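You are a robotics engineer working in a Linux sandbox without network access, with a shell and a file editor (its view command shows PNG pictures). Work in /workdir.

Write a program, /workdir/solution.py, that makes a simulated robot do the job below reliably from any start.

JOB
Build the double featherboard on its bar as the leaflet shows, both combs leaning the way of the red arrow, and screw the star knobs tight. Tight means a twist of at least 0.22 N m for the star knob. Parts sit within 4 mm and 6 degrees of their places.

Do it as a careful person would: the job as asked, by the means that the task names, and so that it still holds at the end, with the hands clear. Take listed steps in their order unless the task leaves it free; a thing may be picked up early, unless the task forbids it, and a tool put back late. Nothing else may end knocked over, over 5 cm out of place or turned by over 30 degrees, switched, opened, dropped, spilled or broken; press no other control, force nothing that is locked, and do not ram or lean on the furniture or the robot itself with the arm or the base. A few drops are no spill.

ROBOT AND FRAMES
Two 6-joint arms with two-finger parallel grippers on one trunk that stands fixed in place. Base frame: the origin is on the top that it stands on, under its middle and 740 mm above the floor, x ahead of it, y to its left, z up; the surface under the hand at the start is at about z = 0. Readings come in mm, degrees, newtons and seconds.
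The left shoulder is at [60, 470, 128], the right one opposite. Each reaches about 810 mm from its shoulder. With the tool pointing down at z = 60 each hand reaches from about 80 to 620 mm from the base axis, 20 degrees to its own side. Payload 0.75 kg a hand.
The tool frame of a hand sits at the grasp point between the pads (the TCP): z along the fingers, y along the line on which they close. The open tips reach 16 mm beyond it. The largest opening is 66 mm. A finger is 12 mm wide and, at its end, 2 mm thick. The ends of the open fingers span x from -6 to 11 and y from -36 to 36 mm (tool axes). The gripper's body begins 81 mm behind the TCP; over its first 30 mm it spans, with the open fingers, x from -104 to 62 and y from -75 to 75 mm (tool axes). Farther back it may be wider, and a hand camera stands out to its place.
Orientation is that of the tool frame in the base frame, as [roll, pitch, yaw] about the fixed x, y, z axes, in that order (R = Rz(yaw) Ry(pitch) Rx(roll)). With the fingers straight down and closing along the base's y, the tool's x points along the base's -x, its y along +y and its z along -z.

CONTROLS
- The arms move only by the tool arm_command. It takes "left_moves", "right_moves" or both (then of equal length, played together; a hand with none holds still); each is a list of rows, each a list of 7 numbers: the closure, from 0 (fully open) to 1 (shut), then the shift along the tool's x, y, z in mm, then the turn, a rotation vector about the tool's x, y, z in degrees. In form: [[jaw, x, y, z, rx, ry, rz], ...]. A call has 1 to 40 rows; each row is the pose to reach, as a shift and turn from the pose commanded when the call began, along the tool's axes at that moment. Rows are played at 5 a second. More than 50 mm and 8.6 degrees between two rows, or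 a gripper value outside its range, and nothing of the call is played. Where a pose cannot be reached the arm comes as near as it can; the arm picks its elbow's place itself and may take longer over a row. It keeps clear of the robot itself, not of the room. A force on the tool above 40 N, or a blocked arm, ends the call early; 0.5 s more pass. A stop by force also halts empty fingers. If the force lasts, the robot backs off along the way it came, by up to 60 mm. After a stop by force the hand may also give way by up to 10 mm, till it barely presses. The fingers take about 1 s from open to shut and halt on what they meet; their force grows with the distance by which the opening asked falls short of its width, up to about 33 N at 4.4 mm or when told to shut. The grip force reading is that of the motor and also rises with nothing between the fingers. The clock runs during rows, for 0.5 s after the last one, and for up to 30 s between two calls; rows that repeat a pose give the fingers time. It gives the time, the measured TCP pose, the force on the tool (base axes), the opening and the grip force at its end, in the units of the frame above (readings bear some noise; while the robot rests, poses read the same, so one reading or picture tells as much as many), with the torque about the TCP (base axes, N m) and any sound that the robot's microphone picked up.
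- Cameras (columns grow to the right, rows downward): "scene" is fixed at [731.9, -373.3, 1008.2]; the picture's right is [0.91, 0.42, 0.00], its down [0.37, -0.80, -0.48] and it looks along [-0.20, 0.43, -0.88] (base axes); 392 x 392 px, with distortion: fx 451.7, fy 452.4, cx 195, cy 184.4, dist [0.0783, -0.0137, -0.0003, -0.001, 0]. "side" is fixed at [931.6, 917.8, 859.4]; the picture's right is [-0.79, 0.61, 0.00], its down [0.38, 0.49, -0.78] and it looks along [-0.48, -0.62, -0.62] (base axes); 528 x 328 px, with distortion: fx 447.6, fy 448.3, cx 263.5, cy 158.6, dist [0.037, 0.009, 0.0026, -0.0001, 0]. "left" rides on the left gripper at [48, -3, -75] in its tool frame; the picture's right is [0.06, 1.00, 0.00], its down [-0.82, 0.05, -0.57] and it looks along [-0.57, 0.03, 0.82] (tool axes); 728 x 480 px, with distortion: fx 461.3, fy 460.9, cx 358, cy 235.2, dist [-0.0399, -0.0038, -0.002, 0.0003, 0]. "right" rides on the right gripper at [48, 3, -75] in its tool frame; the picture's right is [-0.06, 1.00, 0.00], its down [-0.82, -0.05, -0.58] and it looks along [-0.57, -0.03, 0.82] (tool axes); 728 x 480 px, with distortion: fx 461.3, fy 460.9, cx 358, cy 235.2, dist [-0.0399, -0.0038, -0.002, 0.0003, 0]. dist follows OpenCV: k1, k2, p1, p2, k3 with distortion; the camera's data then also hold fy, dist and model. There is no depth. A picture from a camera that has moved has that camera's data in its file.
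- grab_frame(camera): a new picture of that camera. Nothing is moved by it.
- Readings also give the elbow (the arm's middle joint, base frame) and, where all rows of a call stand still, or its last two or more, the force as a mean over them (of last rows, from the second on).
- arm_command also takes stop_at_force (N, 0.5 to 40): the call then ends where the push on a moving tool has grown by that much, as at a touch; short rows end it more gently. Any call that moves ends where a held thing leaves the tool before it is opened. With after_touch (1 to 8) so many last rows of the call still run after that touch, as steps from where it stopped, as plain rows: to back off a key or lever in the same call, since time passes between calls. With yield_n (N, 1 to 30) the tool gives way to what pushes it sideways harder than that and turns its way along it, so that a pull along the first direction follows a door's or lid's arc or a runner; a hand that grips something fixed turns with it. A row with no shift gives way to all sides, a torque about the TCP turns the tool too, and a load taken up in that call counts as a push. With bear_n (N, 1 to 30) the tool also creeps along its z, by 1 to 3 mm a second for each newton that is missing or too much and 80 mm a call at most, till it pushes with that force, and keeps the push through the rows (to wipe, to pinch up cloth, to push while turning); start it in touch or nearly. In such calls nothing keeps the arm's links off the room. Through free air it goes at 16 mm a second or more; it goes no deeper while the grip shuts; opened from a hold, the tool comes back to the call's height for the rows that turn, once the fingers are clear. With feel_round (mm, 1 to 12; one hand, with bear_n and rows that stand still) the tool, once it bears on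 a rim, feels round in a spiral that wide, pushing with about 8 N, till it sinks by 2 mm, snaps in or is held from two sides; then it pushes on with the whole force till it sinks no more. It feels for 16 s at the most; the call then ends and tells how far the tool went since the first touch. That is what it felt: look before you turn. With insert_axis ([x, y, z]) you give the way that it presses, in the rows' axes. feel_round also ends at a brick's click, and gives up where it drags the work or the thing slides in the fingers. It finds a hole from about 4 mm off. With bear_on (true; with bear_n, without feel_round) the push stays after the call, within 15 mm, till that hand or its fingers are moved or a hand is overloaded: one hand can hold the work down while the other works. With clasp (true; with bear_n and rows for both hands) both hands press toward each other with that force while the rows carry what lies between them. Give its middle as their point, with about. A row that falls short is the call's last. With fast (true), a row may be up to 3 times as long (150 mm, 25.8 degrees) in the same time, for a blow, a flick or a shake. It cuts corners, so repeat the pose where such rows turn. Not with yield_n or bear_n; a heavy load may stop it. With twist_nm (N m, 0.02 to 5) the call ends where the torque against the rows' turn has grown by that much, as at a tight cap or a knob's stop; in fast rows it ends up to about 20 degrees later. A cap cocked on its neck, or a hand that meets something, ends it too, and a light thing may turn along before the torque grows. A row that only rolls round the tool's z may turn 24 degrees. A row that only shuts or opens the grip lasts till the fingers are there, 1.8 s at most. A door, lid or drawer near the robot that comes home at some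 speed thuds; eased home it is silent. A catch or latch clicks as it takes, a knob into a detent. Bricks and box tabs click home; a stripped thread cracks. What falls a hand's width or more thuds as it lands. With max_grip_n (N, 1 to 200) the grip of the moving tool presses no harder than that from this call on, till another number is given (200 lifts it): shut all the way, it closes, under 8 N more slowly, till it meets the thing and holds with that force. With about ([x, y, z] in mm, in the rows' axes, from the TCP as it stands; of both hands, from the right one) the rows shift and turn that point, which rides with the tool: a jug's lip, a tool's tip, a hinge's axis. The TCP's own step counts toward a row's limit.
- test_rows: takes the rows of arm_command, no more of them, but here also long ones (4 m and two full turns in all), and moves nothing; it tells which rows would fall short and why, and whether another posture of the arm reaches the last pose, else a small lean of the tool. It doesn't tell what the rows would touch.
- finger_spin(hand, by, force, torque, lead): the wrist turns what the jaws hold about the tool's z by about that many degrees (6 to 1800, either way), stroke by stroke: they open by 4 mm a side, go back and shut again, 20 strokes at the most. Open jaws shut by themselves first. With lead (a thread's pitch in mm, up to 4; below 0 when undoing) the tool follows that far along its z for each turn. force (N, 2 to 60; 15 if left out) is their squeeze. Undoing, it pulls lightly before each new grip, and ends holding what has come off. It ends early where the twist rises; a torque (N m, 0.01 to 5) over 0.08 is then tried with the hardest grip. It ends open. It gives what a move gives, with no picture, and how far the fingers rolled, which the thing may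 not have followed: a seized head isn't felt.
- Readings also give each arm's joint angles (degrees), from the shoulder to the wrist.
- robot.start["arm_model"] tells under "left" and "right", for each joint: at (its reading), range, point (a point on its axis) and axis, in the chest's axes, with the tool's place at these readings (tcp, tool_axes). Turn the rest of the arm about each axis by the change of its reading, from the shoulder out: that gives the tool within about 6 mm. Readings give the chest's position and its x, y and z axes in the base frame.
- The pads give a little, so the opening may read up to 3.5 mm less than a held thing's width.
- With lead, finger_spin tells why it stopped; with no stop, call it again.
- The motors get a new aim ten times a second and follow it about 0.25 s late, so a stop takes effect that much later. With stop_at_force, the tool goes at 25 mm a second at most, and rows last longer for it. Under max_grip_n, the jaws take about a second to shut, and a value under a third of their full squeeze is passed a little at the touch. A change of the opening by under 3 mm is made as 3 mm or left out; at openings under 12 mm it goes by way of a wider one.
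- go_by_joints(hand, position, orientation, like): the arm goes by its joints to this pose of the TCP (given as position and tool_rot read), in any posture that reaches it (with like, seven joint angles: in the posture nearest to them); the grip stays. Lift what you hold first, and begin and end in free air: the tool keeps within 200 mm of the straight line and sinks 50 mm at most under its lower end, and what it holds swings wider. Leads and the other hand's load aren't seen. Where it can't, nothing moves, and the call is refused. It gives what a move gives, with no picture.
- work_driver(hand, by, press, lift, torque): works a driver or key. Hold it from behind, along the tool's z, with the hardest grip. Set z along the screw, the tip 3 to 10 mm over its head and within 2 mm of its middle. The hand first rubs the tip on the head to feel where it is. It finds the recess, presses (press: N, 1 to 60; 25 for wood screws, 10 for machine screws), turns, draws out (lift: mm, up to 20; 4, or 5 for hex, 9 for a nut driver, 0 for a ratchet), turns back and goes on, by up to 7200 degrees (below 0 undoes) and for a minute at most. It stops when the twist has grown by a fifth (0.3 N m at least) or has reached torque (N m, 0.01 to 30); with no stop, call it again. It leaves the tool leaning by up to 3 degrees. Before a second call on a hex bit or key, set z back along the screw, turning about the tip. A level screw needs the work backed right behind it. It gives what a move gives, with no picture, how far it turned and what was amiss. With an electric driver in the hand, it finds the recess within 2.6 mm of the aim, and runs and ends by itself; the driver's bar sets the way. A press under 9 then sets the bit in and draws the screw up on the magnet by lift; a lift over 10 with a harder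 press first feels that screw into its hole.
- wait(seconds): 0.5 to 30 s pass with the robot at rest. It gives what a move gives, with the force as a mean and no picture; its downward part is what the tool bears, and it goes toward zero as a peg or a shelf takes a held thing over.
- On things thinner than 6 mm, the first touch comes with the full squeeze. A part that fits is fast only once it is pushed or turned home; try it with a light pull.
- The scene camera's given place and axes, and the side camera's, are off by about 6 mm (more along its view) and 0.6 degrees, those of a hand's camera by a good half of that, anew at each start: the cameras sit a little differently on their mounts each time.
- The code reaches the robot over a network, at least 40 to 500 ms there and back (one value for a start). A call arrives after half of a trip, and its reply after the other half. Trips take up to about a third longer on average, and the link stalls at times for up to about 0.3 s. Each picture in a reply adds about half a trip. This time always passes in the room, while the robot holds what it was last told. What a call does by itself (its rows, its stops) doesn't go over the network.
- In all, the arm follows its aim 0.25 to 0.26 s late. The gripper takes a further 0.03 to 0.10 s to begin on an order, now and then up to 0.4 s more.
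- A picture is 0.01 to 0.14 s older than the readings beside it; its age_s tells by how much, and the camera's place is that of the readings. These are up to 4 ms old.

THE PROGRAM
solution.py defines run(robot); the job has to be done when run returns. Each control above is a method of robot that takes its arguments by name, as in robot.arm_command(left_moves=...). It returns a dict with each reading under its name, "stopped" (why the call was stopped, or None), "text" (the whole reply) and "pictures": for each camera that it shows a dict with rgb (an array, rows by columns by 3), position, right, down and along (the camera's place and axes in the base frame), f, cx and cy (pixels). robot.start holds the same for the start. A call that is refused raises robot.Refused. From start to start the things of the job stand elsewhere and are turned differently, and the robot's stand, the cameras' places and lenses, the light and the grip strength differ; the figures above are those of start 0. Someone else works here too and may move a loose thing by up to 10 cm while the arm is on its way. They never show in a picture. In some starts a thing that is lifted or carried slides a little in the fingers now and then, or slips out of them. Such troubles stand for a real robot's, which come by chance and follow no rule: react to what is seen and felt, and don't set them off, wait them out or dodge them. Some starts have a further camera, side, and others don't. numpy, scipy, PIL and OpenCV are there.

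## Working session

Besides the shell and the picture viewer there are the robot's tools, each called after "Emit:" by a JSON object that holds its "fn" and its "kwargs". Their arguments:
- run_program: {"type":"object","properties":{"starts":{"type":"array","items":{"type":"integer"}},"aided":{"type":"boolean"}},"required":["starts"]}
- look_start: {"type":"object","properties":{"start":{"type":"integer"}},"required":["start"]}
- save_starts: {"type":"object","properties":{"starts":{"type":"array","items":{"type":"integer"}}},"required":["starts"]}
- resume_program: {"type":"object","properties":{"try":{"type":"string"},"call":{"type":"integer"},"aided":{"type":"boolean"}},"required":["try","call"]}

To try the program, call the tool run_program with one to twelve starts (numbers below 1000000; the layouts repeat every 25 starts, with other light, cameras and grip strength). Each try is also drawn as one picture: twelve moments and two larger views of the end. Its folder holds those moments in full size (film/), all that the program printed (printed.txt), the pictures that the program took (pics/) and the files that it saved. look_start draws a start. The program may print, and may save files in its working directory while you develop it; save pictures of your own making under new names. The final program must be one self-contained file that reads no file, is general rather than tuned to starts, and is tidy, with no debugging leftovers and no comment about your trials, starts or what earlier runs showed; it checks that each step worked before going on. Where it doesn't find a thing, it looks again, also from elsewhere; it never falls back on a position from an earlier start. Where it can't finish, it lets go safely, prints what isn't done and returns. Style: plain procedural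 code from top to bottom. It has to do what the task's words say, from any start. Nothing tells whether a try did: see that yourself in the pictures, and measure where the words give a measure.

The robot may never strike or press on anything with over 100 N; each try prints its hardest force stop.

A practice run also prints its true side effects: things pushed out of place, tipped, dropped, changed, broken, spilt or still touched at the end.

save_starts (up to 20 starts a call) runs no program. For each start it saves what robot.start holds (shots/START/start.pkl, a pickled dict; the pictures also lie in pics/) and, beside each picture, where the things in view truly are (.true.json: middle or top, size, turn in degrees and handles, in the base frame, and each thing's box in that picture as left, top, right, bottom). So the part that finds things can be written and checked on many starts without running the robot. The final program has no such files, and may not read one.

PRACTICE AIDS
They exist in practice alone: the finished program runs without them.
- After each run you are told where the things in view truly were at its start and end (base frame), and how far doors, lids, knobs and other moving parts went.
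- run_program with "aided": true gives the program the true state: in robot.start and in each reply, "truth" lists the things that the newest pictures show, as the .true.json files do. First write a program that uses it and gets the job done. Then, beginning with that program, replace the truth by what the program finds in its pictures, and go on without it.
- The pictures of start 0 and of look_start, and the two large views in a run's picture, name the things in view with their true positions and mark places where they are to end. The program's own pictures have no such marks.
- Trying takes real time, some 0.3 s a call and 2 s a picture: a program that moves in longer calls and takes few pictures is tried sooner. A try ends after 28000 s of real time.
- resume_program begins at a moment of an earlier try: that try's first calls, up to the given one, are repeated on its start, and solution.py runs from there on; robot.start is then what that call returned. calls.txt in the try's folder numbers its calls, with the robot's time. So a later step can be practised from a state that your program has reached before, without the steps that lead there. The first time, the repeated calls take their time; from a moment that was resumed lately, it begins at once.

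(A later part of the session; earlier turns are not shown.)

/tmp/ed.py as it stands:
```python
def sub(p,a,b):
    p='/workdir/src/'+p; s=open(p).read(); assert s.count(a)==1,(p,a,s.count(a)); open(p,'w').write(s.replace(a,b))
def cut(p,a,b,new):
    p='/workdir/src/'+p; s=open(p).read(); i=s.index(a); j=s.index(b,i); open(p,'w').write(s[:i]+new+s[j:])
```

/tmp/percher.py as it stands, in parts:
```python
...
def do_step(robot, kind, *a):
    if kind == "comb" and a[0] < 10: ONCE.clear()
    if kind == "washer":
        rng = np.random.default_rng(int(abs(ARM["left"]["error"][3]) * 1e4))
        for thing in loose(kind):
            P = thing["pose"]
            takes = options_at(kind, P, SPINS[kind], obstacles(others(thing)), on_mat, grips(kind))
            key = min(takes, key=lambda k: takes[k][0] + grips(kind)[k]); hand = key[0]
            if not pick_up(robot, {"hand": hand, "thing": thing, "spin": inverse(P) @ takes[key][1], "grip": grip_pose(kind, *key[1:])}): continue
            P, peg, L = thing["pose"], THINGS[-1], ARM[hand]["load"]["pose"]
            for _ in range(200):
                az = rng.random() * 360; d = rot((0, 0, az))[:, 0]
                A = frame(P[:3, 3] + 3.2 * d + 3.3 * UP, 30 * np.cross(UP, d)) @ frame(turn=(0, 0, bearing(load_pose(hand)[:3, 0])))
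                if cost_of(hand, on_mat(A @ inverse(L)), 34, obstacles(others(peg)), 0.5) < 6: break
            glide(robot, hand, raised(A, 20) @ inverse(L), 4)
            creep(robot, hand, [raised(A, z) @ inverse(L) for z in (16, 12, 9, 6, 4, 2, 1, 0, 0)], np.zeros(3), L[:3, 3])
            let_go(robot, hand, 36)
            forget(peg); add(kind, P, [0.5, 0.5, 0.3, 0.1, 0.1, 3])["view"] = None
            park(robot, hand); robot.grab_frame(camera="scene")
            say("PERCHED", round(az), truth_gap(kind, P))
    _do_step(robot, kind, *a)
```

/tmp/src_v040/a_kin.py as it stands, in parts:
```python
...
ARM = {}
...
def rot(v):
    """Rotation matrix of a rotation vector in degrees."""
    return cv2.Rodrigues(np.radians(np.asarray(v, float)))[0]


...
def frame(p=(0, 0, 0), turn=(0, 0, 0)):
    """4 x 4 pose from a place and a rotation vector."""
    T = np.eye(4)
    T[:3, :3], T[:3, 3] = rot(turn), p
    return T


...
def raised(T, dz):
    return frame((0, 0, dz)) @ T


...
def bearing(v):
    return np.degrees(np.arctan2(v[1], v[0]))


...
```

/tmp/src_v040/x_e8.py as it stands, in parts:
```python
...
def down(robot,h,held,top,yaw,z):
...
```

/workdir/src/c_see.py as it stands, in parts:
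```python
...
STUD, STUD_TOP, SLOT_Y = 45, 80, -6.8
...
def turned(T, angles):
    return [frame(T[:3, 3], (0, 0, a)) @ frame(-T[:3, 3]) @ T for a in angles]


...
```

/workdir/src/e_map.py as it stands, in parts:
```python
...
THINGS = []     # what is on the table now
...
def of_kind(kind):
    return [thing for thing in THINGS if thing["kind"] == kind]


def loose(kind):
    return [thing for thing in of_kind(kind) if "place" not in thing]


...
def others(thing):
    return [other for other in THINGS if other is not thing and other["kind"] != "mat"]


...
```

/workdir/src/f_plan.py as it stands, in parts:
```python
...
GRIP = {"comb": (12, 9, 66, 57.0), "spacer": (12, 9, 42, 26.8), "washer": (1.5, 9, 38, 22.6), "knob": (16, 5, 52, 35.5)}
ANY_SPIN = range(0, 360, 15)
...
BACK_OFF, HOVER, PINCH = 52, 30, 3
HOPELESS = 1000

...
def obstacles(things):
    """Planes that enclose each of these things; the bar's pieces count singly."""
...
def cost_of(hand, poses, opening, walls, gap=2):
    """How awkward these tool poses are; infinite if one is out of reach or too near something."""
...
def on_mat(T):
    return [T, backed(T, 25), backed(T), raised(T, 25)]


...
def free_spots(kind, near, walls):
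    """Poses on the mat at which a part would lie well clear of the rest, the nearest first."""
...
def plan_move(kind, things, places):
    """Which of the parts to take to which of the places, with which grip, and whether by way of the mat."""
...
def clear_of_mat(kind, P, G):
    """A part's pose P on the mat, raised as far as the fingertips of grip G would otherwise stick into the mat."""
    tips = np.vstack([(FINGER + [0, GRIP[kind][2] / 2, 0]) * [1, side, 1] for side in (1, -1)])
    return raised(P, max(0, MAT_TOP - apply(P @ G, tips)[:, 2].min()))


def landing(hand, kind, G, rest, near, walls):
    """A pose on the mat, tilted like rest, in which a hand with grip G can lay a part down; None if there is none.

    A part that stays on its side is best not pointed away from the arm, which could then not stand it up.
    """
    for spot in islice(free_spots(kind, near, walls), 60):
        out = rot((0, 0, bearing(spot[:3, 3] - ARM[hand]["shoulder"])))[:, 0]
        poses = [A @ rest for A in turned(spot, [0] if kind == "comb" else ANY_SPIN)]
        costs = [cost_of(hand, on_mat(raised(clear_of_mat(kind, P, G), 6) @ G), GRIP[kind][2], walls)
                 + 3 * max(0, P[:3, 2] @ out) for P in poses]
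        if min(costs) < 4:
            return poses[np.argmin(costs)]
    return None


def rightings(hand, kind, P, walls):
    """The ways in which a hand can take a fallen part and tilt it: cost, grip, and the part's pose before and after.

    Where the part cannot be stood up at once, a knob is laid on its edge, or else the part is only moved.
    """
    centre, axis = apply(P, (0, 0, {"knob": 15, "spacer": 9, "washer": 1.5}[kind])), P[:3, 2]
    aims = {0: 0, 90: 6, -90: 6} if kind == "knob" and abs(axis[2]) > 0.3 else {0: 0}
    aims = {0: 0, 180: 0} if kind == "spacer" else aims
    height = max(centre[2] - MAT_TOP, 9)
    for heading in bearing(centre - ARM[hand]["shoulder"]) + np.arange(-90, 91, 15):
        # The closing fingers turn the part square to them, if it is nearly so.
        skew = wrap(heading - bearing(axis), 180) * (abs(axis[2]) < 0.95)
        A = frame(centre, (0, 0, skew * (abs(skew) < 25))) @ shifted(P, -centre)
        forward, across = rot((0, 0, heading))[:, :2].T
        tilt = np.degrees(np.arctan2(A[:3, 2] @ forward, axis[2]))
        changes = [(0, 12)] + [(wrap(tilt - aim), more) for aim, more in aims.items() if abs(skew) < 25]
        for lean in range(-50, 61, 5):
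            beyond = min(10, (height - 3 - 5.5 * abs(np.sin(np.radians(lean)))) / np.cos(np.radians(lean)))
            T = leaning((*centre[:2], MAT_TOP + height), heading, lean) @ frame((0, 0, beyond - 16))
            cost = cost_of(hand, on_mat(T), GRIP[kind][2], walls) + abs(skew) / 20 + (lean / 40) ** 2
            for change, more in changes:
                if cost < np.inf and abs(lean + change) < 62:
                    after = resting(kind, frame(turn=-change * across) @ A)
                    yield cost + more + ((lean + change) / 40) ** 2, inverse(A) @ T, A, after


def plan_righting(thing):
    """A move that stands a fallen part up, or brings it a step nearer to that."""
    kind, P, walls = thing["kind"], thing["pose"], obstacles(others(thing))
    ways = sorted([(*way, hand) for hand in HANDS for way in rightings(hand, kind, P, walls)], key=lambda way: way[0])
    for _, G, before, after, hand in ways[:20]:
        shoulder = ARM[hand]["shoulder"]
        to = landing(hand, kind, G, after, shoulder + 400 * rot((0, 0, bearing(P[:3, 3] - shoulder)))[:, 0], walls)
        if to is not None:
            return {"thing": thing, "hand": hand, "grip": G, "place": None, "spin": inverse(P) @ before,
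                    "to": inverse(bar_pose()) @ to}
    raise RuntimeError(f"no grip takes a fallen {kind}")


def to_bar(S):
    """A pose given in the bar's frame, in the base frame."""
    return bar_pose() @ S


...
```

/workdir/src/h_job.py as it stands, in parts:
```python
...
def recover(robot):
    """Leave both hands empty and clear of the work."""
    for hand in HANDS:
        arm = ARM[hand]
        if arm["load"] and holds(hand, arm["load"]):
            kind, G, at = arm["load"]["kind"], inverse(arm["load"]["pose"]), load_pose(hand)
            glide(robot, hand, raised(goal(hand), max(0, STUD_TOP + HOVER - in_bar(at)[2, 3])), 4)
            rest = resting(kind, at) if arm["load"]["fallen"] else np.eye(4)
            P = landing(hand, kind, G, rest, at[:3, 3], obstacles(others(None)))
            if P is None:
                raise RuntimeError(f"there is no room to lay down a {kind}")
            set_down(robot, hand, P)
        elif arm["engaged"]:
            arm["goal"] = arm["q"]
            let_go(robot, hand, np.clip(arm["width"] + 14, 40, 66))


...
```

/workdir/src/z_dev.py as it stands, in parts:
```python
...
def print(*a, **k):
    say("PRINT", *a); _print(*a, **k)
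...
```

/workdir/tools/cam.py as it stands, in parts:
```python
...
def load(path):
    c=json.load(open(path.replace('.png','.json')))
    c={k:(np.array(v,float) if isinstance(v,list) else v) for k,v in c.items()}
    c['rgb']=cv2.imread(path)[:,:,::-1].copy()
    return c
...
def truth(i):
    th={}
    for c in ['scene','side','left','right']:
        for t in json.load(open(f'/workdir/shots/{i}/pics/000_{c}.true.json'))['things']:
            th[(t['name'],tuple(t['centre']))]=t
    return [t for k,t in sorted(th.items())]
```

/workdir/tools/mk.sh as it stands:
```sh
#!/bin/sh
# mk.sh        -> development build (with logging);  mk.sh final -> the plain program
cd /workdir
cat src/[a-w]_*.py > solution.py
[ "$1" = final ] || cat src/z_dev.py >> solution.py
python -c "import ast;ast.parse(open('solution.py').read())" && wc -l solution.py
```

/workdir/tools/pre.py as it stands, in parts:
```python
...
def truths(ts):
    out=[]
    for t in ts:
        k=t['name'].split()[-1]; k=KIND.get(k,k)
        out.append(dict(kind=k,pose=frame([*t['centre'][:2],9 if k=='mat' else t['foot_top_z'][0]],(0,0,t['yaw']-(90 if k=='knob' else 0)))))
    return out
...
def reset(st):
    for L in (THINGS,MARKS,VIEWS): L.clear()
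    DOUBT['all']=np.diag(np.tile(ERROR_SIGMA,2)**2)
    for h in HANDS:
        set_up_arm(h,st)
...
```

Emit:
{"fn": "run_program", "kwargs": {"starts": [160,161,163,164,166,168,169,185], "aided": true}}

```text
start 160: the program ran to its end; ended at 2403 s after 1368 calls; force stops 0; side effects: none; picture: runs/042_start160/film.png
truly, at the start (base frame, mm): ash featherboard middle [409.0, -226.0, 18.0], turned -69.0 degrees; ash featherboard middle [467.0, 232.0, 18.0], turned 92.0 degrees; walnut spacer middle [535.0, -265.0, 18.0], turned -102.0 degrees; thick brass washer middle [580.0, -215.0, 21.0], turned 90.0 degrees; walnut spacer middle [531.0, 285.0, 18.0], turned -73.0 degrees; thick brass washer middle [580.0, 305.0, 21.0], turned 90.0 degrees; star knob middle [671.0, 8.0, 20.0], turned 129.0 degrees; star knob middle [677.0, -60.0, 20.0], turned 56.0 degrees; featherboard leaflet middle [217.0, 113.0, 133.0], turned 77.0 degrees; mitre slot bar middle [505.0, 45.0, 49.0], turned 90.0 degrees; featherboard kit board middle [550.0, 45.0, 12.0], turned 90.0 degrees
truly, at the end (base frame, mm): ash featherboard middle [499.0, 46.0, 63.0], turned 90.0 degrees; ash featherboard middle [499.0, 45.0, 27.0], turned 90.0 degrees; walnut spacer middle [504.0, 0.0, 45.0], turned -88.0 degrees; thick brass washer middle [504.0, 0.0, 74.0], turned 180.0 degrees; walnut spacer middle [506.0, 90.0, 45.0], turned -108.0 degrees; thick brass washer middle [506.0, 89.0, 74.0], turned 90.0 degrees; star knob middle [504.0, 1.0, 86.0], turned 149.0 degrees; star knob middle [506.0, 91.0, 86.0], turned 35.0 degrees
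Trouble: test: lay down a comb
Trouble: test: lay down a spacer
Trouble: test: lay down a washer
Trouble: test: lay down a knob
The featherboard is built and both knobs are tight.

start 161: the program ran to its end; ended at 2116 s after 875 calls; force stops 0; side effects: feather knob is still touched; picture: runs/042_start161/film.png
truly, at the start (base frame, mm): ash featherboard middle [463.0, -241.0, 18.0], turned 71.0 degrees; ash featherboard middle [437.0, 328.0, 18.0], turned -151.0 degrees; walnut spacer middle [602.0, -276.0, 18.0], turned -52.0 degrees; thick brass washer middle [580.0, -215.0, 21.0], turned 90.0 degrees; walnut spacer middle [580.0, 256.0, 18.0], turned 50.0 degrees; thick brass washer middle [580.0, 305.0, 21.0], turned 90.0 degrees; star knob middle [705.0, 139.0, 20.0], turned -39.0 degrees; star knob middle [681.0, 307.0, 20.0], turned -98.0 degrees; featherboard leaflet middle [214.0, 4.0, 133.0], turned 85.0 degrees; mitre slot bar middle [505.0, 45.0, 49.0], turned 90.0 degrees; featherboard kit board middle [550.0, 45.0, 12.0], turned 90.0 degrees
truly, at the end (base frame, mm): ash featherboard middle [500.0, 45.0, 64.0], turned 90.0 degrees; ash featherboard middle [499.0, 45.0, 28.0], turned 90.0 degrees; walnut spacer middle [505.0, 0.0, 46.0], turned -23.0 degrees; thick brass washer middle [505.0, 0.0, 74.0], turned -122.0 degrees; walnut spacer middle [505.0, 90.0, 46.0], turned 0.0 degrees; thick brass washer middle [506.0, 90.0, 74.0], turned 30.0 degrees; star knob middle [506.0, -2.0, 134.0], turned -65.0 degrees; star knob middle [681.0, 307.0, 20.0], turned -98.0 degrees; mitre slot bar middle [505.0, 45.0, 49.0], turned 90.0 degrees; featherboard kit board middle [550.0, 45.0, 12.0], turned 90.0 degrees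; featherboard leaflet middle [214.0, 4.0, 133.0], turned 85.0 degrees
Trouble: test: lay down a comb
Trouble: test: lay down a spacer
Trouble: the left arm was stopped: stopped in row 3 (left hand): the held thing left the tool; the commanded pose is now the measured one
Trouble: the right arm was stopped: stopped in row 5 (right hand): the held thing left the tool; the commanded pose is now the measured one
Trouble: test: lay down a washer
Trouble: the left arm was stopped: stopped in row 4 (left hand): the held thing left the tool; the commanded pose is now the measured one
Trouble: test: lay down a knob
Trouble: there is no room to lay down a knob
Trouble: there is no room to lay down a knob
Trouble: there is no room to lay down a knob
Trouble: there is no room to lay down a knob
Trouble: there is no room to lay down a knob
Trouble: there is no room to lay down a knob
Giving up, as a knob could not be fitted. Not done: the star knobs.
Trouble in drawing the hands back: there is no room to lay down a knob
Trouble in drawing the hands back: there is no room to lay down a knob
Trouble in drawing the hands back: there is no room to lay down a knob

start 163: the program ran to its end; ended at 2532 s after 1298 calls; force stops 0; side effects: none; picture: runs/042_start163/film.png
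truly, at the start (base frame, mm): ash featherboard middle [397.0, -167.0, 18.0], turned -168.0 degrees; ash featherboard middle [381.0, 371.0, 18.0], turned -169.0 degrees; walnut spacer middle [515.0, -90.0, 18.0], turned 90.0 degrees; thick brass washer middle [530.0, -165.0, 21.0], turned 90.0 degrees; walnut spacer middle [536.0, 314.0, 18.0], turned 173.0 degrees; thick brass washer middle [530.0, 355.0, 21.0], turned 90.0 degrees; star knob middle [581.0, -6.0, 20.0], turned -14.0 degrees; star knob middle [591.0, 57.0, 20.0], turned 21.0 degrees; featherboard leaflet middle [166.0, 111.0, 133.0], turned 91.0 degrees; mitre slot bar middle [455.0, 95.0, 49.0], turned 90.0 degrees; featherboard kit board middle [500.0, 95.0, 12.0], turned 90.0 degrees
truly, at the end (base frame, mm): ash featherboard middle [448.0, 95.0, 63.0], turned 90.0 degrees; ash featherboard middle [448.0, 95.0, 27.0], turned 90.0 degrees; walnut spacer middle [455.0, 49.0, 45.0], turned 105.0 degrees; thick brass washer middle [455.0, 49.0, 74.0], turned 70.0 degrees; walnut spacer middle [456.0, 139.0, 45.0], turned 127.0 degrees; thick brass washer middle [455.0, 138.0, 74.0], turned 40.0 degrees; star knob middle [456.0, 48.0, 86.0], turned -57.0 degrees; star knob middle [457.0, 138.0, 86.0], turned -15.0 degrees
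Trouble: test: lay down a comb
Trouble: test: lay down a spacer
Trouble: something keeps the fingers from a grip
Trouble: test: lay down a washer
Trouble: test: lay down a knob
The featherboard is built and both knobs are tight.

start 164: the program ran to its end; ended at 2247 s after 1146 calls; force stops 0; side effects: none; picture: runs/042_start164/film.png
truly, at the start (base frame, mm): ash featherboard middle [436.0, -158.0, 18.0], turned 159.0 degrees; ash featherboard middle [471.0, 264.0, 18.0], turned -120.0 degrees; walnut spacer middle [542.0, -172.0, 18.0], turned 0.0 degrees; thick brass washer middle [580.0, -215.0, 21.0], turned 90.0 degrees; walnut spacer middle [575.0, 230.0, 18.0], turned 90.0 degrees; thick brass washer middle [580.0, 305.0, 21.0], turned 90.0 degrees; star knob middle [677.0, -204.0, 20.0], turned 7.0 degrees; star knob middle [677.0, -32.0, 20.0], turned 0.0 degrees; featherboard leaflet middle [239.0, 140.0, 133.0], turned 86.0 degrees; mitre slot bar middle [505.0, 45.0, 49.0], turned 90.0 degrees; featherboard kit board middle [550.0, 45.0, 12.0], turned 90.0 degrees
truly, at the end (base frame, mm): ash featherboard middle [500.0, 46.0, 63.0], turned 90.0 degrees; ash featherboard middle [498.0, 45.0, 27.0], turned 90.0 degrees; walnut spacer middle [505.0, 0.0, 45.0], turned 59.0 degrees; thick brass washer middle [506.0, 0.0, 74.0], turned -152.0 degrees; walnut spacer middle [505.0, 90.0, 45.0], turned 76.0 degrees; thick brass washer middle [506.0, 89.0, 74.0], turned 1.0 degrees; star knob middle [506.0, 0.0, 86.0], turned 7.0 degrees; star knob middle [668.0, 27.0, 20.0], turned 0.0 degrees
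Trouble: test: lay down a comb
Trouble: test: lay down a spacer
Trouble: the left arm was stopped: stopped in row 1 (left hand): the held thing left the tool; the commanded pose is now the measured one
Trouble: test: lay down a washer
Trouble: test: lay down a knob
Trouble: no grip brings a knob to its place
Trouble: no grip brings a knob to its place
Trouble: no grip brings a knob to its place
Trouble: no grip brings a knob to its place
Trouble: no grip brings a knob to its place
Trouble: no grip brings a knob to its place
Giving up, as a knob could not be fitted. Not done: the star knobs.

start 166: the program ran to its end; ended at 2228 s after 1341 calls; force stops 0; side effects: none; picture: runs/042_start166/film.png
truly, at the start (base frame, mm): ash featherboard middle [422.0, -209.0, 18.0], turned 12.0 degrees; ash featherboard middle [449.0, 330.0, 18.0], turned 77.0 degrees; walnut spacer middle [545.0, -98.0, 18.0], turned 68.0 degrees; thick brass washer middle [530.0, -165.0, 21.0], turned 90.0 degrees; walnut spacer middle [549.0, 287.0, 18.0], turned -40.0 degrees; thick brass washer middle [530.0, 355.0, 21.0], turned 90.0 degrees; star knob middle [510.0, 214.0, 20.0], turned -121.0 degrees; star knob middle [652.0, 225.0, 20.0], turned -90.0 degrees; featherboard leaflet middle [192.0, 73.0, 133.0], turned 85.0 degrees; mitre slot bar middle [455.0, 95.0, 49.0], turned 90.0 degrees; featherboard kit board middle [500.0, 95.0, 12.0], turned 90.0 degrees
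truly, at the end (base frame, mm): ash featherboard middle [450.0, 95.0, 63.0], turned 90.0 degrees; ash featherboard middle [448.0, 95.0, 27.0], turned 90.0 degrees; walnut spacer middle [456.0, 50.0, 45.0], turned 77.0 degrees; thick brass washer middle [456.0, 50.0, 74.0], turned -165.0 degrees; walnut spacer middle [456.0, 139.0, 45.0], turned -118.0 degrees; thick brass washer middle [456.0, 139.0, 74.0], turned 89.0 degrees; star knob middle [457.0, 139.0, 86.0], turned -25.0 degrees; star knob middle [455.0, 48.0, 86.0], turned -127.0 degrees
Trouble: test: lay down a comb
Trouble: test: lay down a spacer
Trouble: test: lay down a washer
Trouble: test: lay down a knob
The featherboard is built and both knobs are tight.

start 168: the program ran to its end; ended at 2334 s after 1344 calls; force stops 0; side effects: none; picture: runs/042_start168/film.png
truly, at the start (base frame, mm): ash featherboard middle [362.0, -163.0, 18.0], turned 81.0 degrees; ash featherboard middle [365.0, 281.0, 18.0], turned -100.0 degrees; walnut spacer middle [518.0, -118.0, 18.0], turned 4.0 degrees; thick brass washer middle [530.0, -165.0, 21.0], turned 90.0 degrees; walnut spacer middle [525.0, 280.0, 18.0], turned 90.0 degrees; thick brass washer middle [530.0, 355.0, 21.0], turned 90.0 degrees; star knob middle [607.0, 213.0, 20.0], turned -36.0 degrees; star knob middle [650.0, 136.0, 20.0], turned -87.0 degrees; featherboard leaflet middle [175.0, 95.0, 133.0], turned 85.0 degrees; mitre slot bar middle [455.0, 95.0, 49.0], turned 90.0 degrees; featherboard kit board middle [500.0, 95.0, 12.0], turned 90.0 degrees
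truly, at the end (base frame, mm): ash featherboard middle [449.0, 94.0, 63.0], turned 91.0 degrees; ash featherboard middle [450.0, 95.0, 27.0], turned 90.0 degrees; walnut spacer middle [455.0, 50.0, 45.0], turned -9.0 degrees; thick brass washer middle [456.0, 49.0, 74.0], turned 69.0 degrees; walnut spacer middle [456.0, 140.0, 45.0], turned 73.0 degrees; thick brass washer middle [455.0, 140.0, 74.0], turned 90.0 degrees; star knob middle [455.0, 138.0, 86.0], turned -95.0 degrees; star knob middle [455.0, 48.0, 86.0], turned -109.0 degrees
Trouble: test: lay down a comb
Trouble: test: lay down a spacer
Trouble: the fingers have missed a washer
Trouble: test: lay down a washer
Trouble: test: lay down a knob
The featherboard is built and both knobs are tight.

start 169: the program ran to its end; ended at 2283 s after 1280 calls; force stops 0; side effects: none; picture: runs/042_start169/film.png
truly, at the start (base frame, mm): ash featherboard middle [466.0, -274.0, 18.0], turned 1.0 degrees; ash featherboard middle [431.0, 252.0, 18.0], turned 59.0 degrees; walnut spacer middle [451.0, -214.0, 18.0], turned -162.0 degrees; thick brass washer middle [580.0, -215.0, 21.0], turned 90.0 degrees; walnut spacer middle [533.0, 255.0, 18.0], turned -123.0 degrees; thick brass washer middle [580.0, 305.0, 21.0], turned 90.0 degrees; star knob middle [642.0, -11.0, 20.0], turned 133.0 degrees; star knob middle [635.0, 72.0, 20.0], turned -159.0 degrees; featherboard leaflet middle [206.0, 37.0, 133.0], turned 83.0 degrees; mitre slot bar middle [505.0, 45.0, 49.0], turned 90.0 degrees; featherboard kit board middle [550.0, 45.0, 12.0], turned 90.0 degrees
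truly, at the end (base frame, mm): ash featherboard middle [499.0, 46.0, 63.0], turned 88.0 degrees; ash featherboard middle [496.0, 46.0, 27.0], turned 90.0 degrees; walnut spacer middle [505.0, 0.0, 45.0], turned -63.0 degrees; thick brass washer middle [506.0, 0.0, 74.0], turned 59.0 degrees; walnut spacer middle [506.0, 90.0, 45.0], turned -122.0 degrees; thick brass washer middle [505.0, 91.0, 74.0], turned 177.0 degrees; star knob middle [505.0, 92.0, 86.0], turned 105.0 degrees; star knob middle [504.0, 1.0, 86.0], turned 179.0 degrees
Trouble: test: lay down a comb
Trouble: test: lay down a spacer
Trouble: test: lay down a washer
Trouble: test: lay down a knob
The featherboard is built and both knobs are tight.

start 185: the program ran to its end; ended at 3111 s after 1369 calls; force stops 0; side effects: none; picture: runs/042_start185/film.png
truly, at the start (base frame, mm): ash featherboard middle [409.0, -226.0, 18.0], turned -69.0 degrees; ash featherboard middle [467.0, 232.0, 18.0], turned 92.0 degrees; walnut spacer middle [535.0, -265.0, 18.0], turned -102.0 degrees; thick brass washer middle [580.0, -215.0, 21.0], turned 90.0 degrees; walnut spacer middle [531.0, 285.0, 18.0], turned -73.0 degrees; thick brass washer middle [580.0, 305.0, 21.0], turned 90.0 degrees; star knob middle [671.0, 8.0, 20.0], turned 129.0 degrees; star knob middle [677.0, -60.0, 20.0], turned 56.0 degrees; featherboard leaflet middle [217.0, 113.0, 133.0], turned 77.0 degrees; mitre slot bar middle [505.0, 45.0, 49.0], turned 90.0 degrees; featherboard kit board middle [550.0, 45.0, 12.0], turned 90.0 degrees
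truly, at the end (base frame, mm): ash featherboard middle [497.0, 44.0, 63.0], turned 90.0 degrees; ash featherboard middle [498.0, 45.0, 27.0], turned 90.0 degrees; walnut spacer middle [505.0, -1.0, 45.0], turned -89.0 degrees; thick brass washer middle [505.0, -1.0, 74.0], turned -61.0 degrees; walnut spacer middle [506.0, 89.0, 45.0], turned -56.0 degrees; thick brass washer middle [506.0, 89.0, 74.0], turned 90.0 degrees; star knob middle [506.0, 91.0, 86.0], turned 91.0 degrees; star knob middle [505.0, 1.0, 86.0], turned 105.0 degrees
Trouble: test: lay down a comb
Trouble: test: lay down a spacer
Trouble: test: lay down a washer
Trouble: the left arm was stopped: stopped in row 5 (left hand): the held thing left the tool; the commanded pose is now the measured one
Trouble: the right arm was stopped: stopped in row 14 (right hand): the held thing left the tool; the commanded pose is now the measured one
Trouble: test: lay down a knob
The featherboard is built and both knobs are tight.
```

```bash
cd /workdir && for s in 160 161 163 164 166 168 169 185; do echo "== $s"; grep -E "PERCHED|RIGHTING|STOPPED|thud|missed|keeps the|PLAN knob|PLAN washer" runs/042_start$s/log.txt | sed -E 's/^ *[0-9.]+ #[0-9]+ //; s/ +/ /g; s/PERCHED ([0-9]+) truth.*tilt ([0-9.]+).*/P\2/; s/PLAN washer (.)[a-z]* lean ([0-9]+) RIGHTING.*/R\1\2/; s/PLAN washer (.)[a-z]* lean ([0-9]+) at \[ ?[-0-9.]+ [-0-9.]+ ([0-9]+).*/w\1\2z\3/; s/PLAN knob (.)[a-z]* lean ([0-9]+) at \[ ?([-0-9]+)[.0-9]* ([-0-9]+).*/k\1\2(\3,\4)/; s/STOPPED.*/SLIP/; s/PRINT Trouble: //' | cut -c1-50 | tr '\n' ' '; echo; done
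```

```text
== 160
P28 P32 wl25z18 Rl33 wl25z9 Rr48 wl25z8 wr30z9 kr50(680,-56) kr53(592,-5) kr60(675,11) 
== 161
SLIP SLIP P32 P31 wl25z19 Rl30 wl25z9 SLIP TEXT heard: thud Rr39 wl30z8 wr30z9 kl45(704,137) 
== 163
something keeps the fingers from a grip P29 P39 wl25z19 Rl19 wl20z9 Rr49 wl25z8 wr35z9 kr40(577,-3) kl25(587,59) kl25(376,-2) 
== 164
P29 P40 wl25z19 Rl40 SLIP Rr44 wl20z8 wl25z8 wr30z9 kr58(677,-27) kr35(678,-199) kr35(430,-47) 
== 166
P31 P27 wl25z19 Rl21 wl25z9 Rr37 wl25z8 wr30z8 kl5(523,211) kl30(552,148) kl30(665,221) 
== 168
P32 P39 wl25z19 the fingers have missed a washer Rr23 Rl16 wl25z9 wl25z9 wr30z9 kl35(651,138) kr35(387,-4) kl25(607,214) 
== 169
P40 P32 wl25z19 Rl37 wl20z9 Rr48 wl25z8 wr35z8 kl45(642,77) kr35(439,-49) kr50(649,-7) 
== 185
P31 P29 wl25z19 Rl33 wl25z9 SLIP Rr35 wl25z8 wr30z9 SLIP wr30z8 kr50(680,-60) kr60(676,7) kr35(434,-54) 
```

```bash
cd /workdir && python3 - <<'E'
exec(open('/tmp/ed.py').read())
cut('f_plan.py','def landing(','def rightings(','''def landing(hand, kind, G, rest, near, walls):
    """The cost and the pose, tilted like rest, of a spot on the mat at which a hand with grip G can lay a part down.

    A part that stays on its side is best not pointed away from the arm, which could then not stand it up.
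    """
    best = np.inf, None
    for spot in islice(free_spots(kind, near, walls), 60):
        out = rot((0, 0, bearing(spot[:3, 3] - ARM[hand]["shoulder"])))[:, 0]
        poses = [A @ rest for A in turned(spot, [0] if kind == "comb" else ANY_SPIN)]
        costs = [cost_of(hand, on_mat(raised(clear_of_mat(kind, P, G), 6) @ G), GRIP[kind][2], walls)
                 + 3 * max(0, P[:3, 2] @ out) for P in poses]
        best = min([best, *zip(costs, poses)], key=lambda option: option[0])
        if best[0] < EASY:
            break
    return best


''')
sub('f_plan.py','HOPELESS = 1000','EASY, HOPELESS = 4, 1000')
sub('f_plan.py','''        shoulder = ARM[hand]["shoulder"]
        to = landing(hand, kind, G, after, shoulder + 400 * rot((0, 0, bearing(P[:3, 3] - shoulder)))[:, 0], walls)
        if to is not None:
''','''        out = rot((0, 0, bearing(P[:3, 3] - ARM[hand]["shoulder"])))[:, 0]
        cost, to = landing(hand, kind, G, after, ARM[hand]["shoulder"] + 400 * out, walls)
        if cost < EASY:
''')
sub('h_job.py','''            P = landing(hand, kind, G, rest, at[:3, 3], obstacles(others(None)))
''','''            own_half = of_kind("mat")[0]["pose"][:3, 3] + arm["shoulder"] * [0, 0.5, 0]
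            _, P = landing(hand, kind, G, rest, own_half, obstacles(others(None)))
''')
E
cat > /tmp/d14.py <<'E'
exec(open('/workdir/tools/pre.py').read())
from cam import truth
LV=[("comb", 9.6,9.6), ("spacer", 27.6,27.6), ("comb", 45.6,45.6), ("washer", 63.6,74.5), ("knob", 66.3,74)]
def job(i):
    st=pickle.load(open(f'shots/{i}/start.pkl','rb')); reset(st); s=''; t0=time.time()
    for t in truths(truth(i)): THINGS.append(t)
    for kind,z,zr in LV:
        places=[frame((x,-SLOT_Y*(kind=='comb'),zr)) for x in ((0,) if kind=='comb' else (STUD,-STUD))]; laid=[]
        for _ in range(12):
            if not places: break
            try: p=plan_move(kind,loose(kind),places)
            except RuntimeError: return i,s+' FAIL '+kind
            t,hand=p['thing'],p['hand']
            if kind=='washer' and t['pose'][2,3]>15: THINGS.append(dict(kind='peg',pose=frame((*t['pose'][:2,3],9))))
            if not any(t is o for o in laid):
                laid.append(t); cost,P=landing(hand,kind,p['grip'],np.eye(4),of_kind("mat")[0]["pose"][:3,3]+ARM[hand]["shoulder"]*[0,.5,0],obstacles(others(t)))
                if P is None: return i,s+' NOROOM '+kind
                if cost>=4: s+=' %s%.1f'%(kind,cost)
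                t['pose']=P; continue
            t['pose']=to_bar(p['to'])
            if p['place'] is not None:
                t['place']=1; places=[S for S in places if S is not p['place']]; t['pose']=raised(t['pose'],z-zr)
    return i,s
from multiprocessing import Pool
for r in Pool(2).imap(job,range(25)): print(*r,end=' |',flush=True)
E
OMP_NUM_THREADS=1 timeout 560 python3 /tmp/d14.py
```

```text
0  |1  |2  |3  |4  |5  |6  |7  |8  |9  |10  |11  |12  |13  |14  |15  |16  |17  |18  |19  |20  |21  |22  |23  |24  |
```

```bash
cd /workdir && cp -r src /tmp/src_ctx8 && sh tools/mk.sh && sed 's/if kind == "washer":/if False:/' /tmp/percher.py >> solution.py
```

```text
1789 solution.py
```

Emit:
{"fn": "run_program", "kwargs": {"starts": [161,164,158,170], "aided": true}}

```text
start 161: the program ran to its end; ended at 2056 s after 1081 calls; force stops 0; side effects: none; picture: runs/043_start161/film.png
truly, at the start (base frame, mm): ash featherboard middle [463.0, -241.0, 18.0], turned 71.0 degrees; ash featherboard middle [437.0, 328.0, 18.0], turned -151.0 degrees; walnut spacer middle [602.0, -276.0, 18.0], turned -52.0 degrees; thick brass washer middle [580.0, -215.0, 21.0], turned 90.0 degrees; walnut spacer middle [580.0, 256.0, 18.0], turned 50.0 degrees; thick brass washer middle [580.0, 305.0, 21.0], turned 90.0 degrees; star knob middle [705.0, 139.0, 20.0], turned -39.0 degrees; star knob middle [681.0, 307.0, 20.0], turned -98.0 degrees; featherboard leaflet middle [214.0, 4.0, 133.0], turned 85.0 degrees; mitre slot bar middle [505.0, 45.0, 49.0], turned 90.0 degrees; featherboard kit board middle [550.0, 45.0, 12.0], turned 90.0 degrees
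truly, at the end (base frame, mm): ash featherboard middle [499.0, 45.0, 63.0], turned 91.0 degrees; ash featherboard middle [499.0, 45.0, 27.0], turned 90.0 degrees; walnut spacer middle [506.0, 0.0, 45.0], turned -28.0 degrees; thick brass washer middle [506.0, 0.0, 74.0], turned 120.0 degrees; walnut spacer middle [506.0, 90.0, 45.0], turned 0.0 degrees; thick brass washer middle [505.0, 89.0, 74.0], turned 9.0 degrees; star knob middle [504.0, 90.0, 86.0], turned 159.0 degrees; star knob middle [504.0, -1.0, 86.0], turned -165.0 degrees
Trouble: test: lay down a comb
Trouble: test: lay down a spacer
Trouble: test: lay down a washer
Trouble: test: lay down a knob
The featherboard is built and both knobs are tight.

start 164: the program ran to its end; ended at 2133 s after 1145 calls; force stops 0; side effects: none; picture: runs/043_start164/film.png
truly, at the start (base frame, mm): ash featherboard middle [436.0, -158.0, 18.0], turned 159.0 degrees; ash featherboard middle [471.0, 264.0, 18.0], turned -120.0 degrees; walnut spacer middle [542.0, -172.0, 18.0], turned 0.0 degrees; thick brass washer middle [580.0, -215.0, 21.0], turned 90.0 degrees; walnut spacer middle [575.0, 230.0, 18.0], turned 90.0 degrees; thick brass washer middle [580.0, 305.0, 21.0], turned 90.0 degrees; star knob middle [677.0, -204.0, 20.0], turned 7.0 degrees; star knob middle [677.0, -32.0, 20.0], turned 0.0 degrees; featherboard leaflet middle [239.0, 140.0, 133.0], turned 86.0 degrees; mitre slot bar middle [505.0, 45.0, 49.0], turned 90.0 degrees; featherboard kit board middle [550.0, 45.0, 12.0], turned 90.0 degrees
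truly, at the end (base frame, mm): ash featherboard middle [500.0, 46.0, 63.0], turned 90.0 degrees; ash featherboard middle [497.0, 46.0, 27.0], turned 90.0 degrees; walnut spacer middle [506.0, 0.0, 45.0], turned 59.0 degrees; thick brass washer middle [506.0, -1.0, 74.0], turned 105.0 degrees; walnut spacer middle [505.0, 90.0, 45.0], turned 25.0 degrees; thick brass washer middle [506.0, 90.0, 74.0], turned 60.0 degrees; star knob middle [507.0, 89.0, 86.0], turned -32.0 degrees; star knob middle [506.0, -2.0, 86.0], turned -66.0 degrees
Trouble: test: lay down a comb
Trouble: the left arm was stopped: stopped in row 11 (left hand): the held thing left the tool; the commanded pose is now the measured one
Trouble: test: lay down a washer
Trouble: test: lay down a knob
The featherboard is built and both knobs are tight.

start 158: the program ran to its end; ended at 2320 s after 1214 calls; force stops 0; side effects: none; picture: runs/043_start158/film.png
truly, at the start (base frame, mm): ash featherboard middle [440.0, -138.0, 18.0], turned -82.0 degrees; ash featherboard middle [433.0, 337.0, 18.0], turned -177.0 degrees; walnut spacer middle [567.0, -272.0, 18.0], turned 83.0 degrees; thick brass washer middle [580.0, -215.0, 21.0], turned 90.0 degrees; walnut spacer middle [436.0, 231.0, 18.0], turned 26.0 degrees; thick brass washer middle [580.0, 305.0, 21.0], turned 90.0 degrees; star knob middle [703.0, -229.0, 20.0], turned 167.0 degrees; star knob middle [713.0, 94.0, 20.0], turned -14.0 degrees; featherboard leaflet middle [248.0, -19.0, 133.0], turned 85.0 degrees; mitre slot bar middle [505.0, 45.0, 49.0], turned 90.0 degrees; featherboard kit board middle [550.0, 45.0, 12.0], turned 90.0 degrees
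truly, at the end (base frame, mm): ash featherboard middle [497.0, 44.0, 63.0], turned 90.0 degrees; ash featherboard middle [499.0, 45.0, 27.0], turned 90.0 degrees; walnut spacer middle [505.0, 0.0, 45.0], turned 97.0 degrees; thick brass washer middle [506.0, -1.0, 74.0], turned 104.0 degrees; walnut spacer middle [505.0, 90.0, 45.0], turned 0.0 degrees; thick brass washer middle [505.0, 89.0, 74.0], turned 59.0 degrees; star knob middle [504.0, 0.0, 86.0], turned 148.0 degrees; star knob middle [505.0, 88.0, 86.0], turned -127.0 degrees
Trouble: test: lay down a comb
Trouble: test: lay down a spacer
Trouble: the right arm was stopped: stopped in row 10 (right hand): the held thing left the tool; the commanded pose is now the measured one
Trouble: the right arm was stopped: stopped in row 5 (right hand): the held thing left the tool; the commanded pose is now the measured one
Trouble: test: lay down a washer
Trouble: test: lay down a knob
The featherboard is built and both knobs are tight.

start 170: the program ran to its end; ended at 2148 s after 1153 calls; force stops 0; side effects: none; picture: runs/043_start170/film.png
truly, at the start (base frame, mm): ash featherboard middle [359.0, -223.0, 18.0], turned 33.0 degrees; ash featherboard middle [387.0, 306.0, 18.0], turned 148.0 degrees; walnut spacer middle [482.0, -172.0, 18.0], turned -137.0 degrees; thick brass washer middle [530.0, -165.0, 21.0], turned 90.0 degrees; walnut spacer middle [536.0, 405.0, 18.0], turned -171.0 degrees; thick brass washer middle [530.0, 355.0, 21.0], turned 90.0 degrees; star knob middle [656.0, -6.0, 20.0], turned 168.0 degrees; star knob middle [660.0, 269.0, 20.0], turned -154.0 degrees; featherboard leaflet middle [164.0, 15.0, 133.0], turned 90.0 degrees; mitre slot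 bar middle [455.0, 95.0, 49.0], turned 90.0 degrees; featherboard kit board middle [500.0, 95.0, 12.0], turned 90.0 degrees
truly, at the end (base frame, mm): ash featherboard middle [450.0, 94.0, 63.0], turned 91.0 degrees; ash featherboard middle [450.0, 93.0, 27.0], turned 90.0 degrees; walnut spacer middle [456.0, 48.0, 45.0], turned -120.0 degrees; thick brass washer middle [456.0, 48.0, 74.0], turned 118.0 degrees; walnut spacer middle [456.0, 138.0, 45.0], turned 159.0 degrees; thick brass washer middle [456.0, 138.0, 74.0], turned 72.0 degrees; star knob middle [456.0, 50.0, 86.0], turned 71.0 degrees; star knob middle [455.0, 139.0, 86.0], turned 156.0 degrees
Trouble: test: lay down a comb
Trouble: test: lay down a spacer
Trouble: test: lay down a washer
Trouble: test: lay down a knob
The featherboard is built and both knobs are tight.
```

```bash
cd /workdir && sh tools/mk.sh final && cp solution.py /tmp/solution_v044.py && awk 'length>120' solution.py; grep -n -i "truth\|open(\|pickle\|debug\|trial\|say(" solution.py; python3 - <<'E'
import ast,re
s=open('/workdir/solution.py').read(); t=ast.parse(s)
names=[n.name for n in t.body if isinstance(n,ast.FunctionDef)]+[x.id for n in t.body if isinstance(n,ast.Assign) for g in n.targets for x in ast.walk(g) if isinstance(x,ast.Name)]
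print('unused:',[n for n in names if len(re.findall(r'\b'+n+r'\b',s))<2])
E
diff /tmp/solution_v040.py solution.py | grep -c '^[<>]'
```

```text
1686 solution.py
unused: ['run']
85
```

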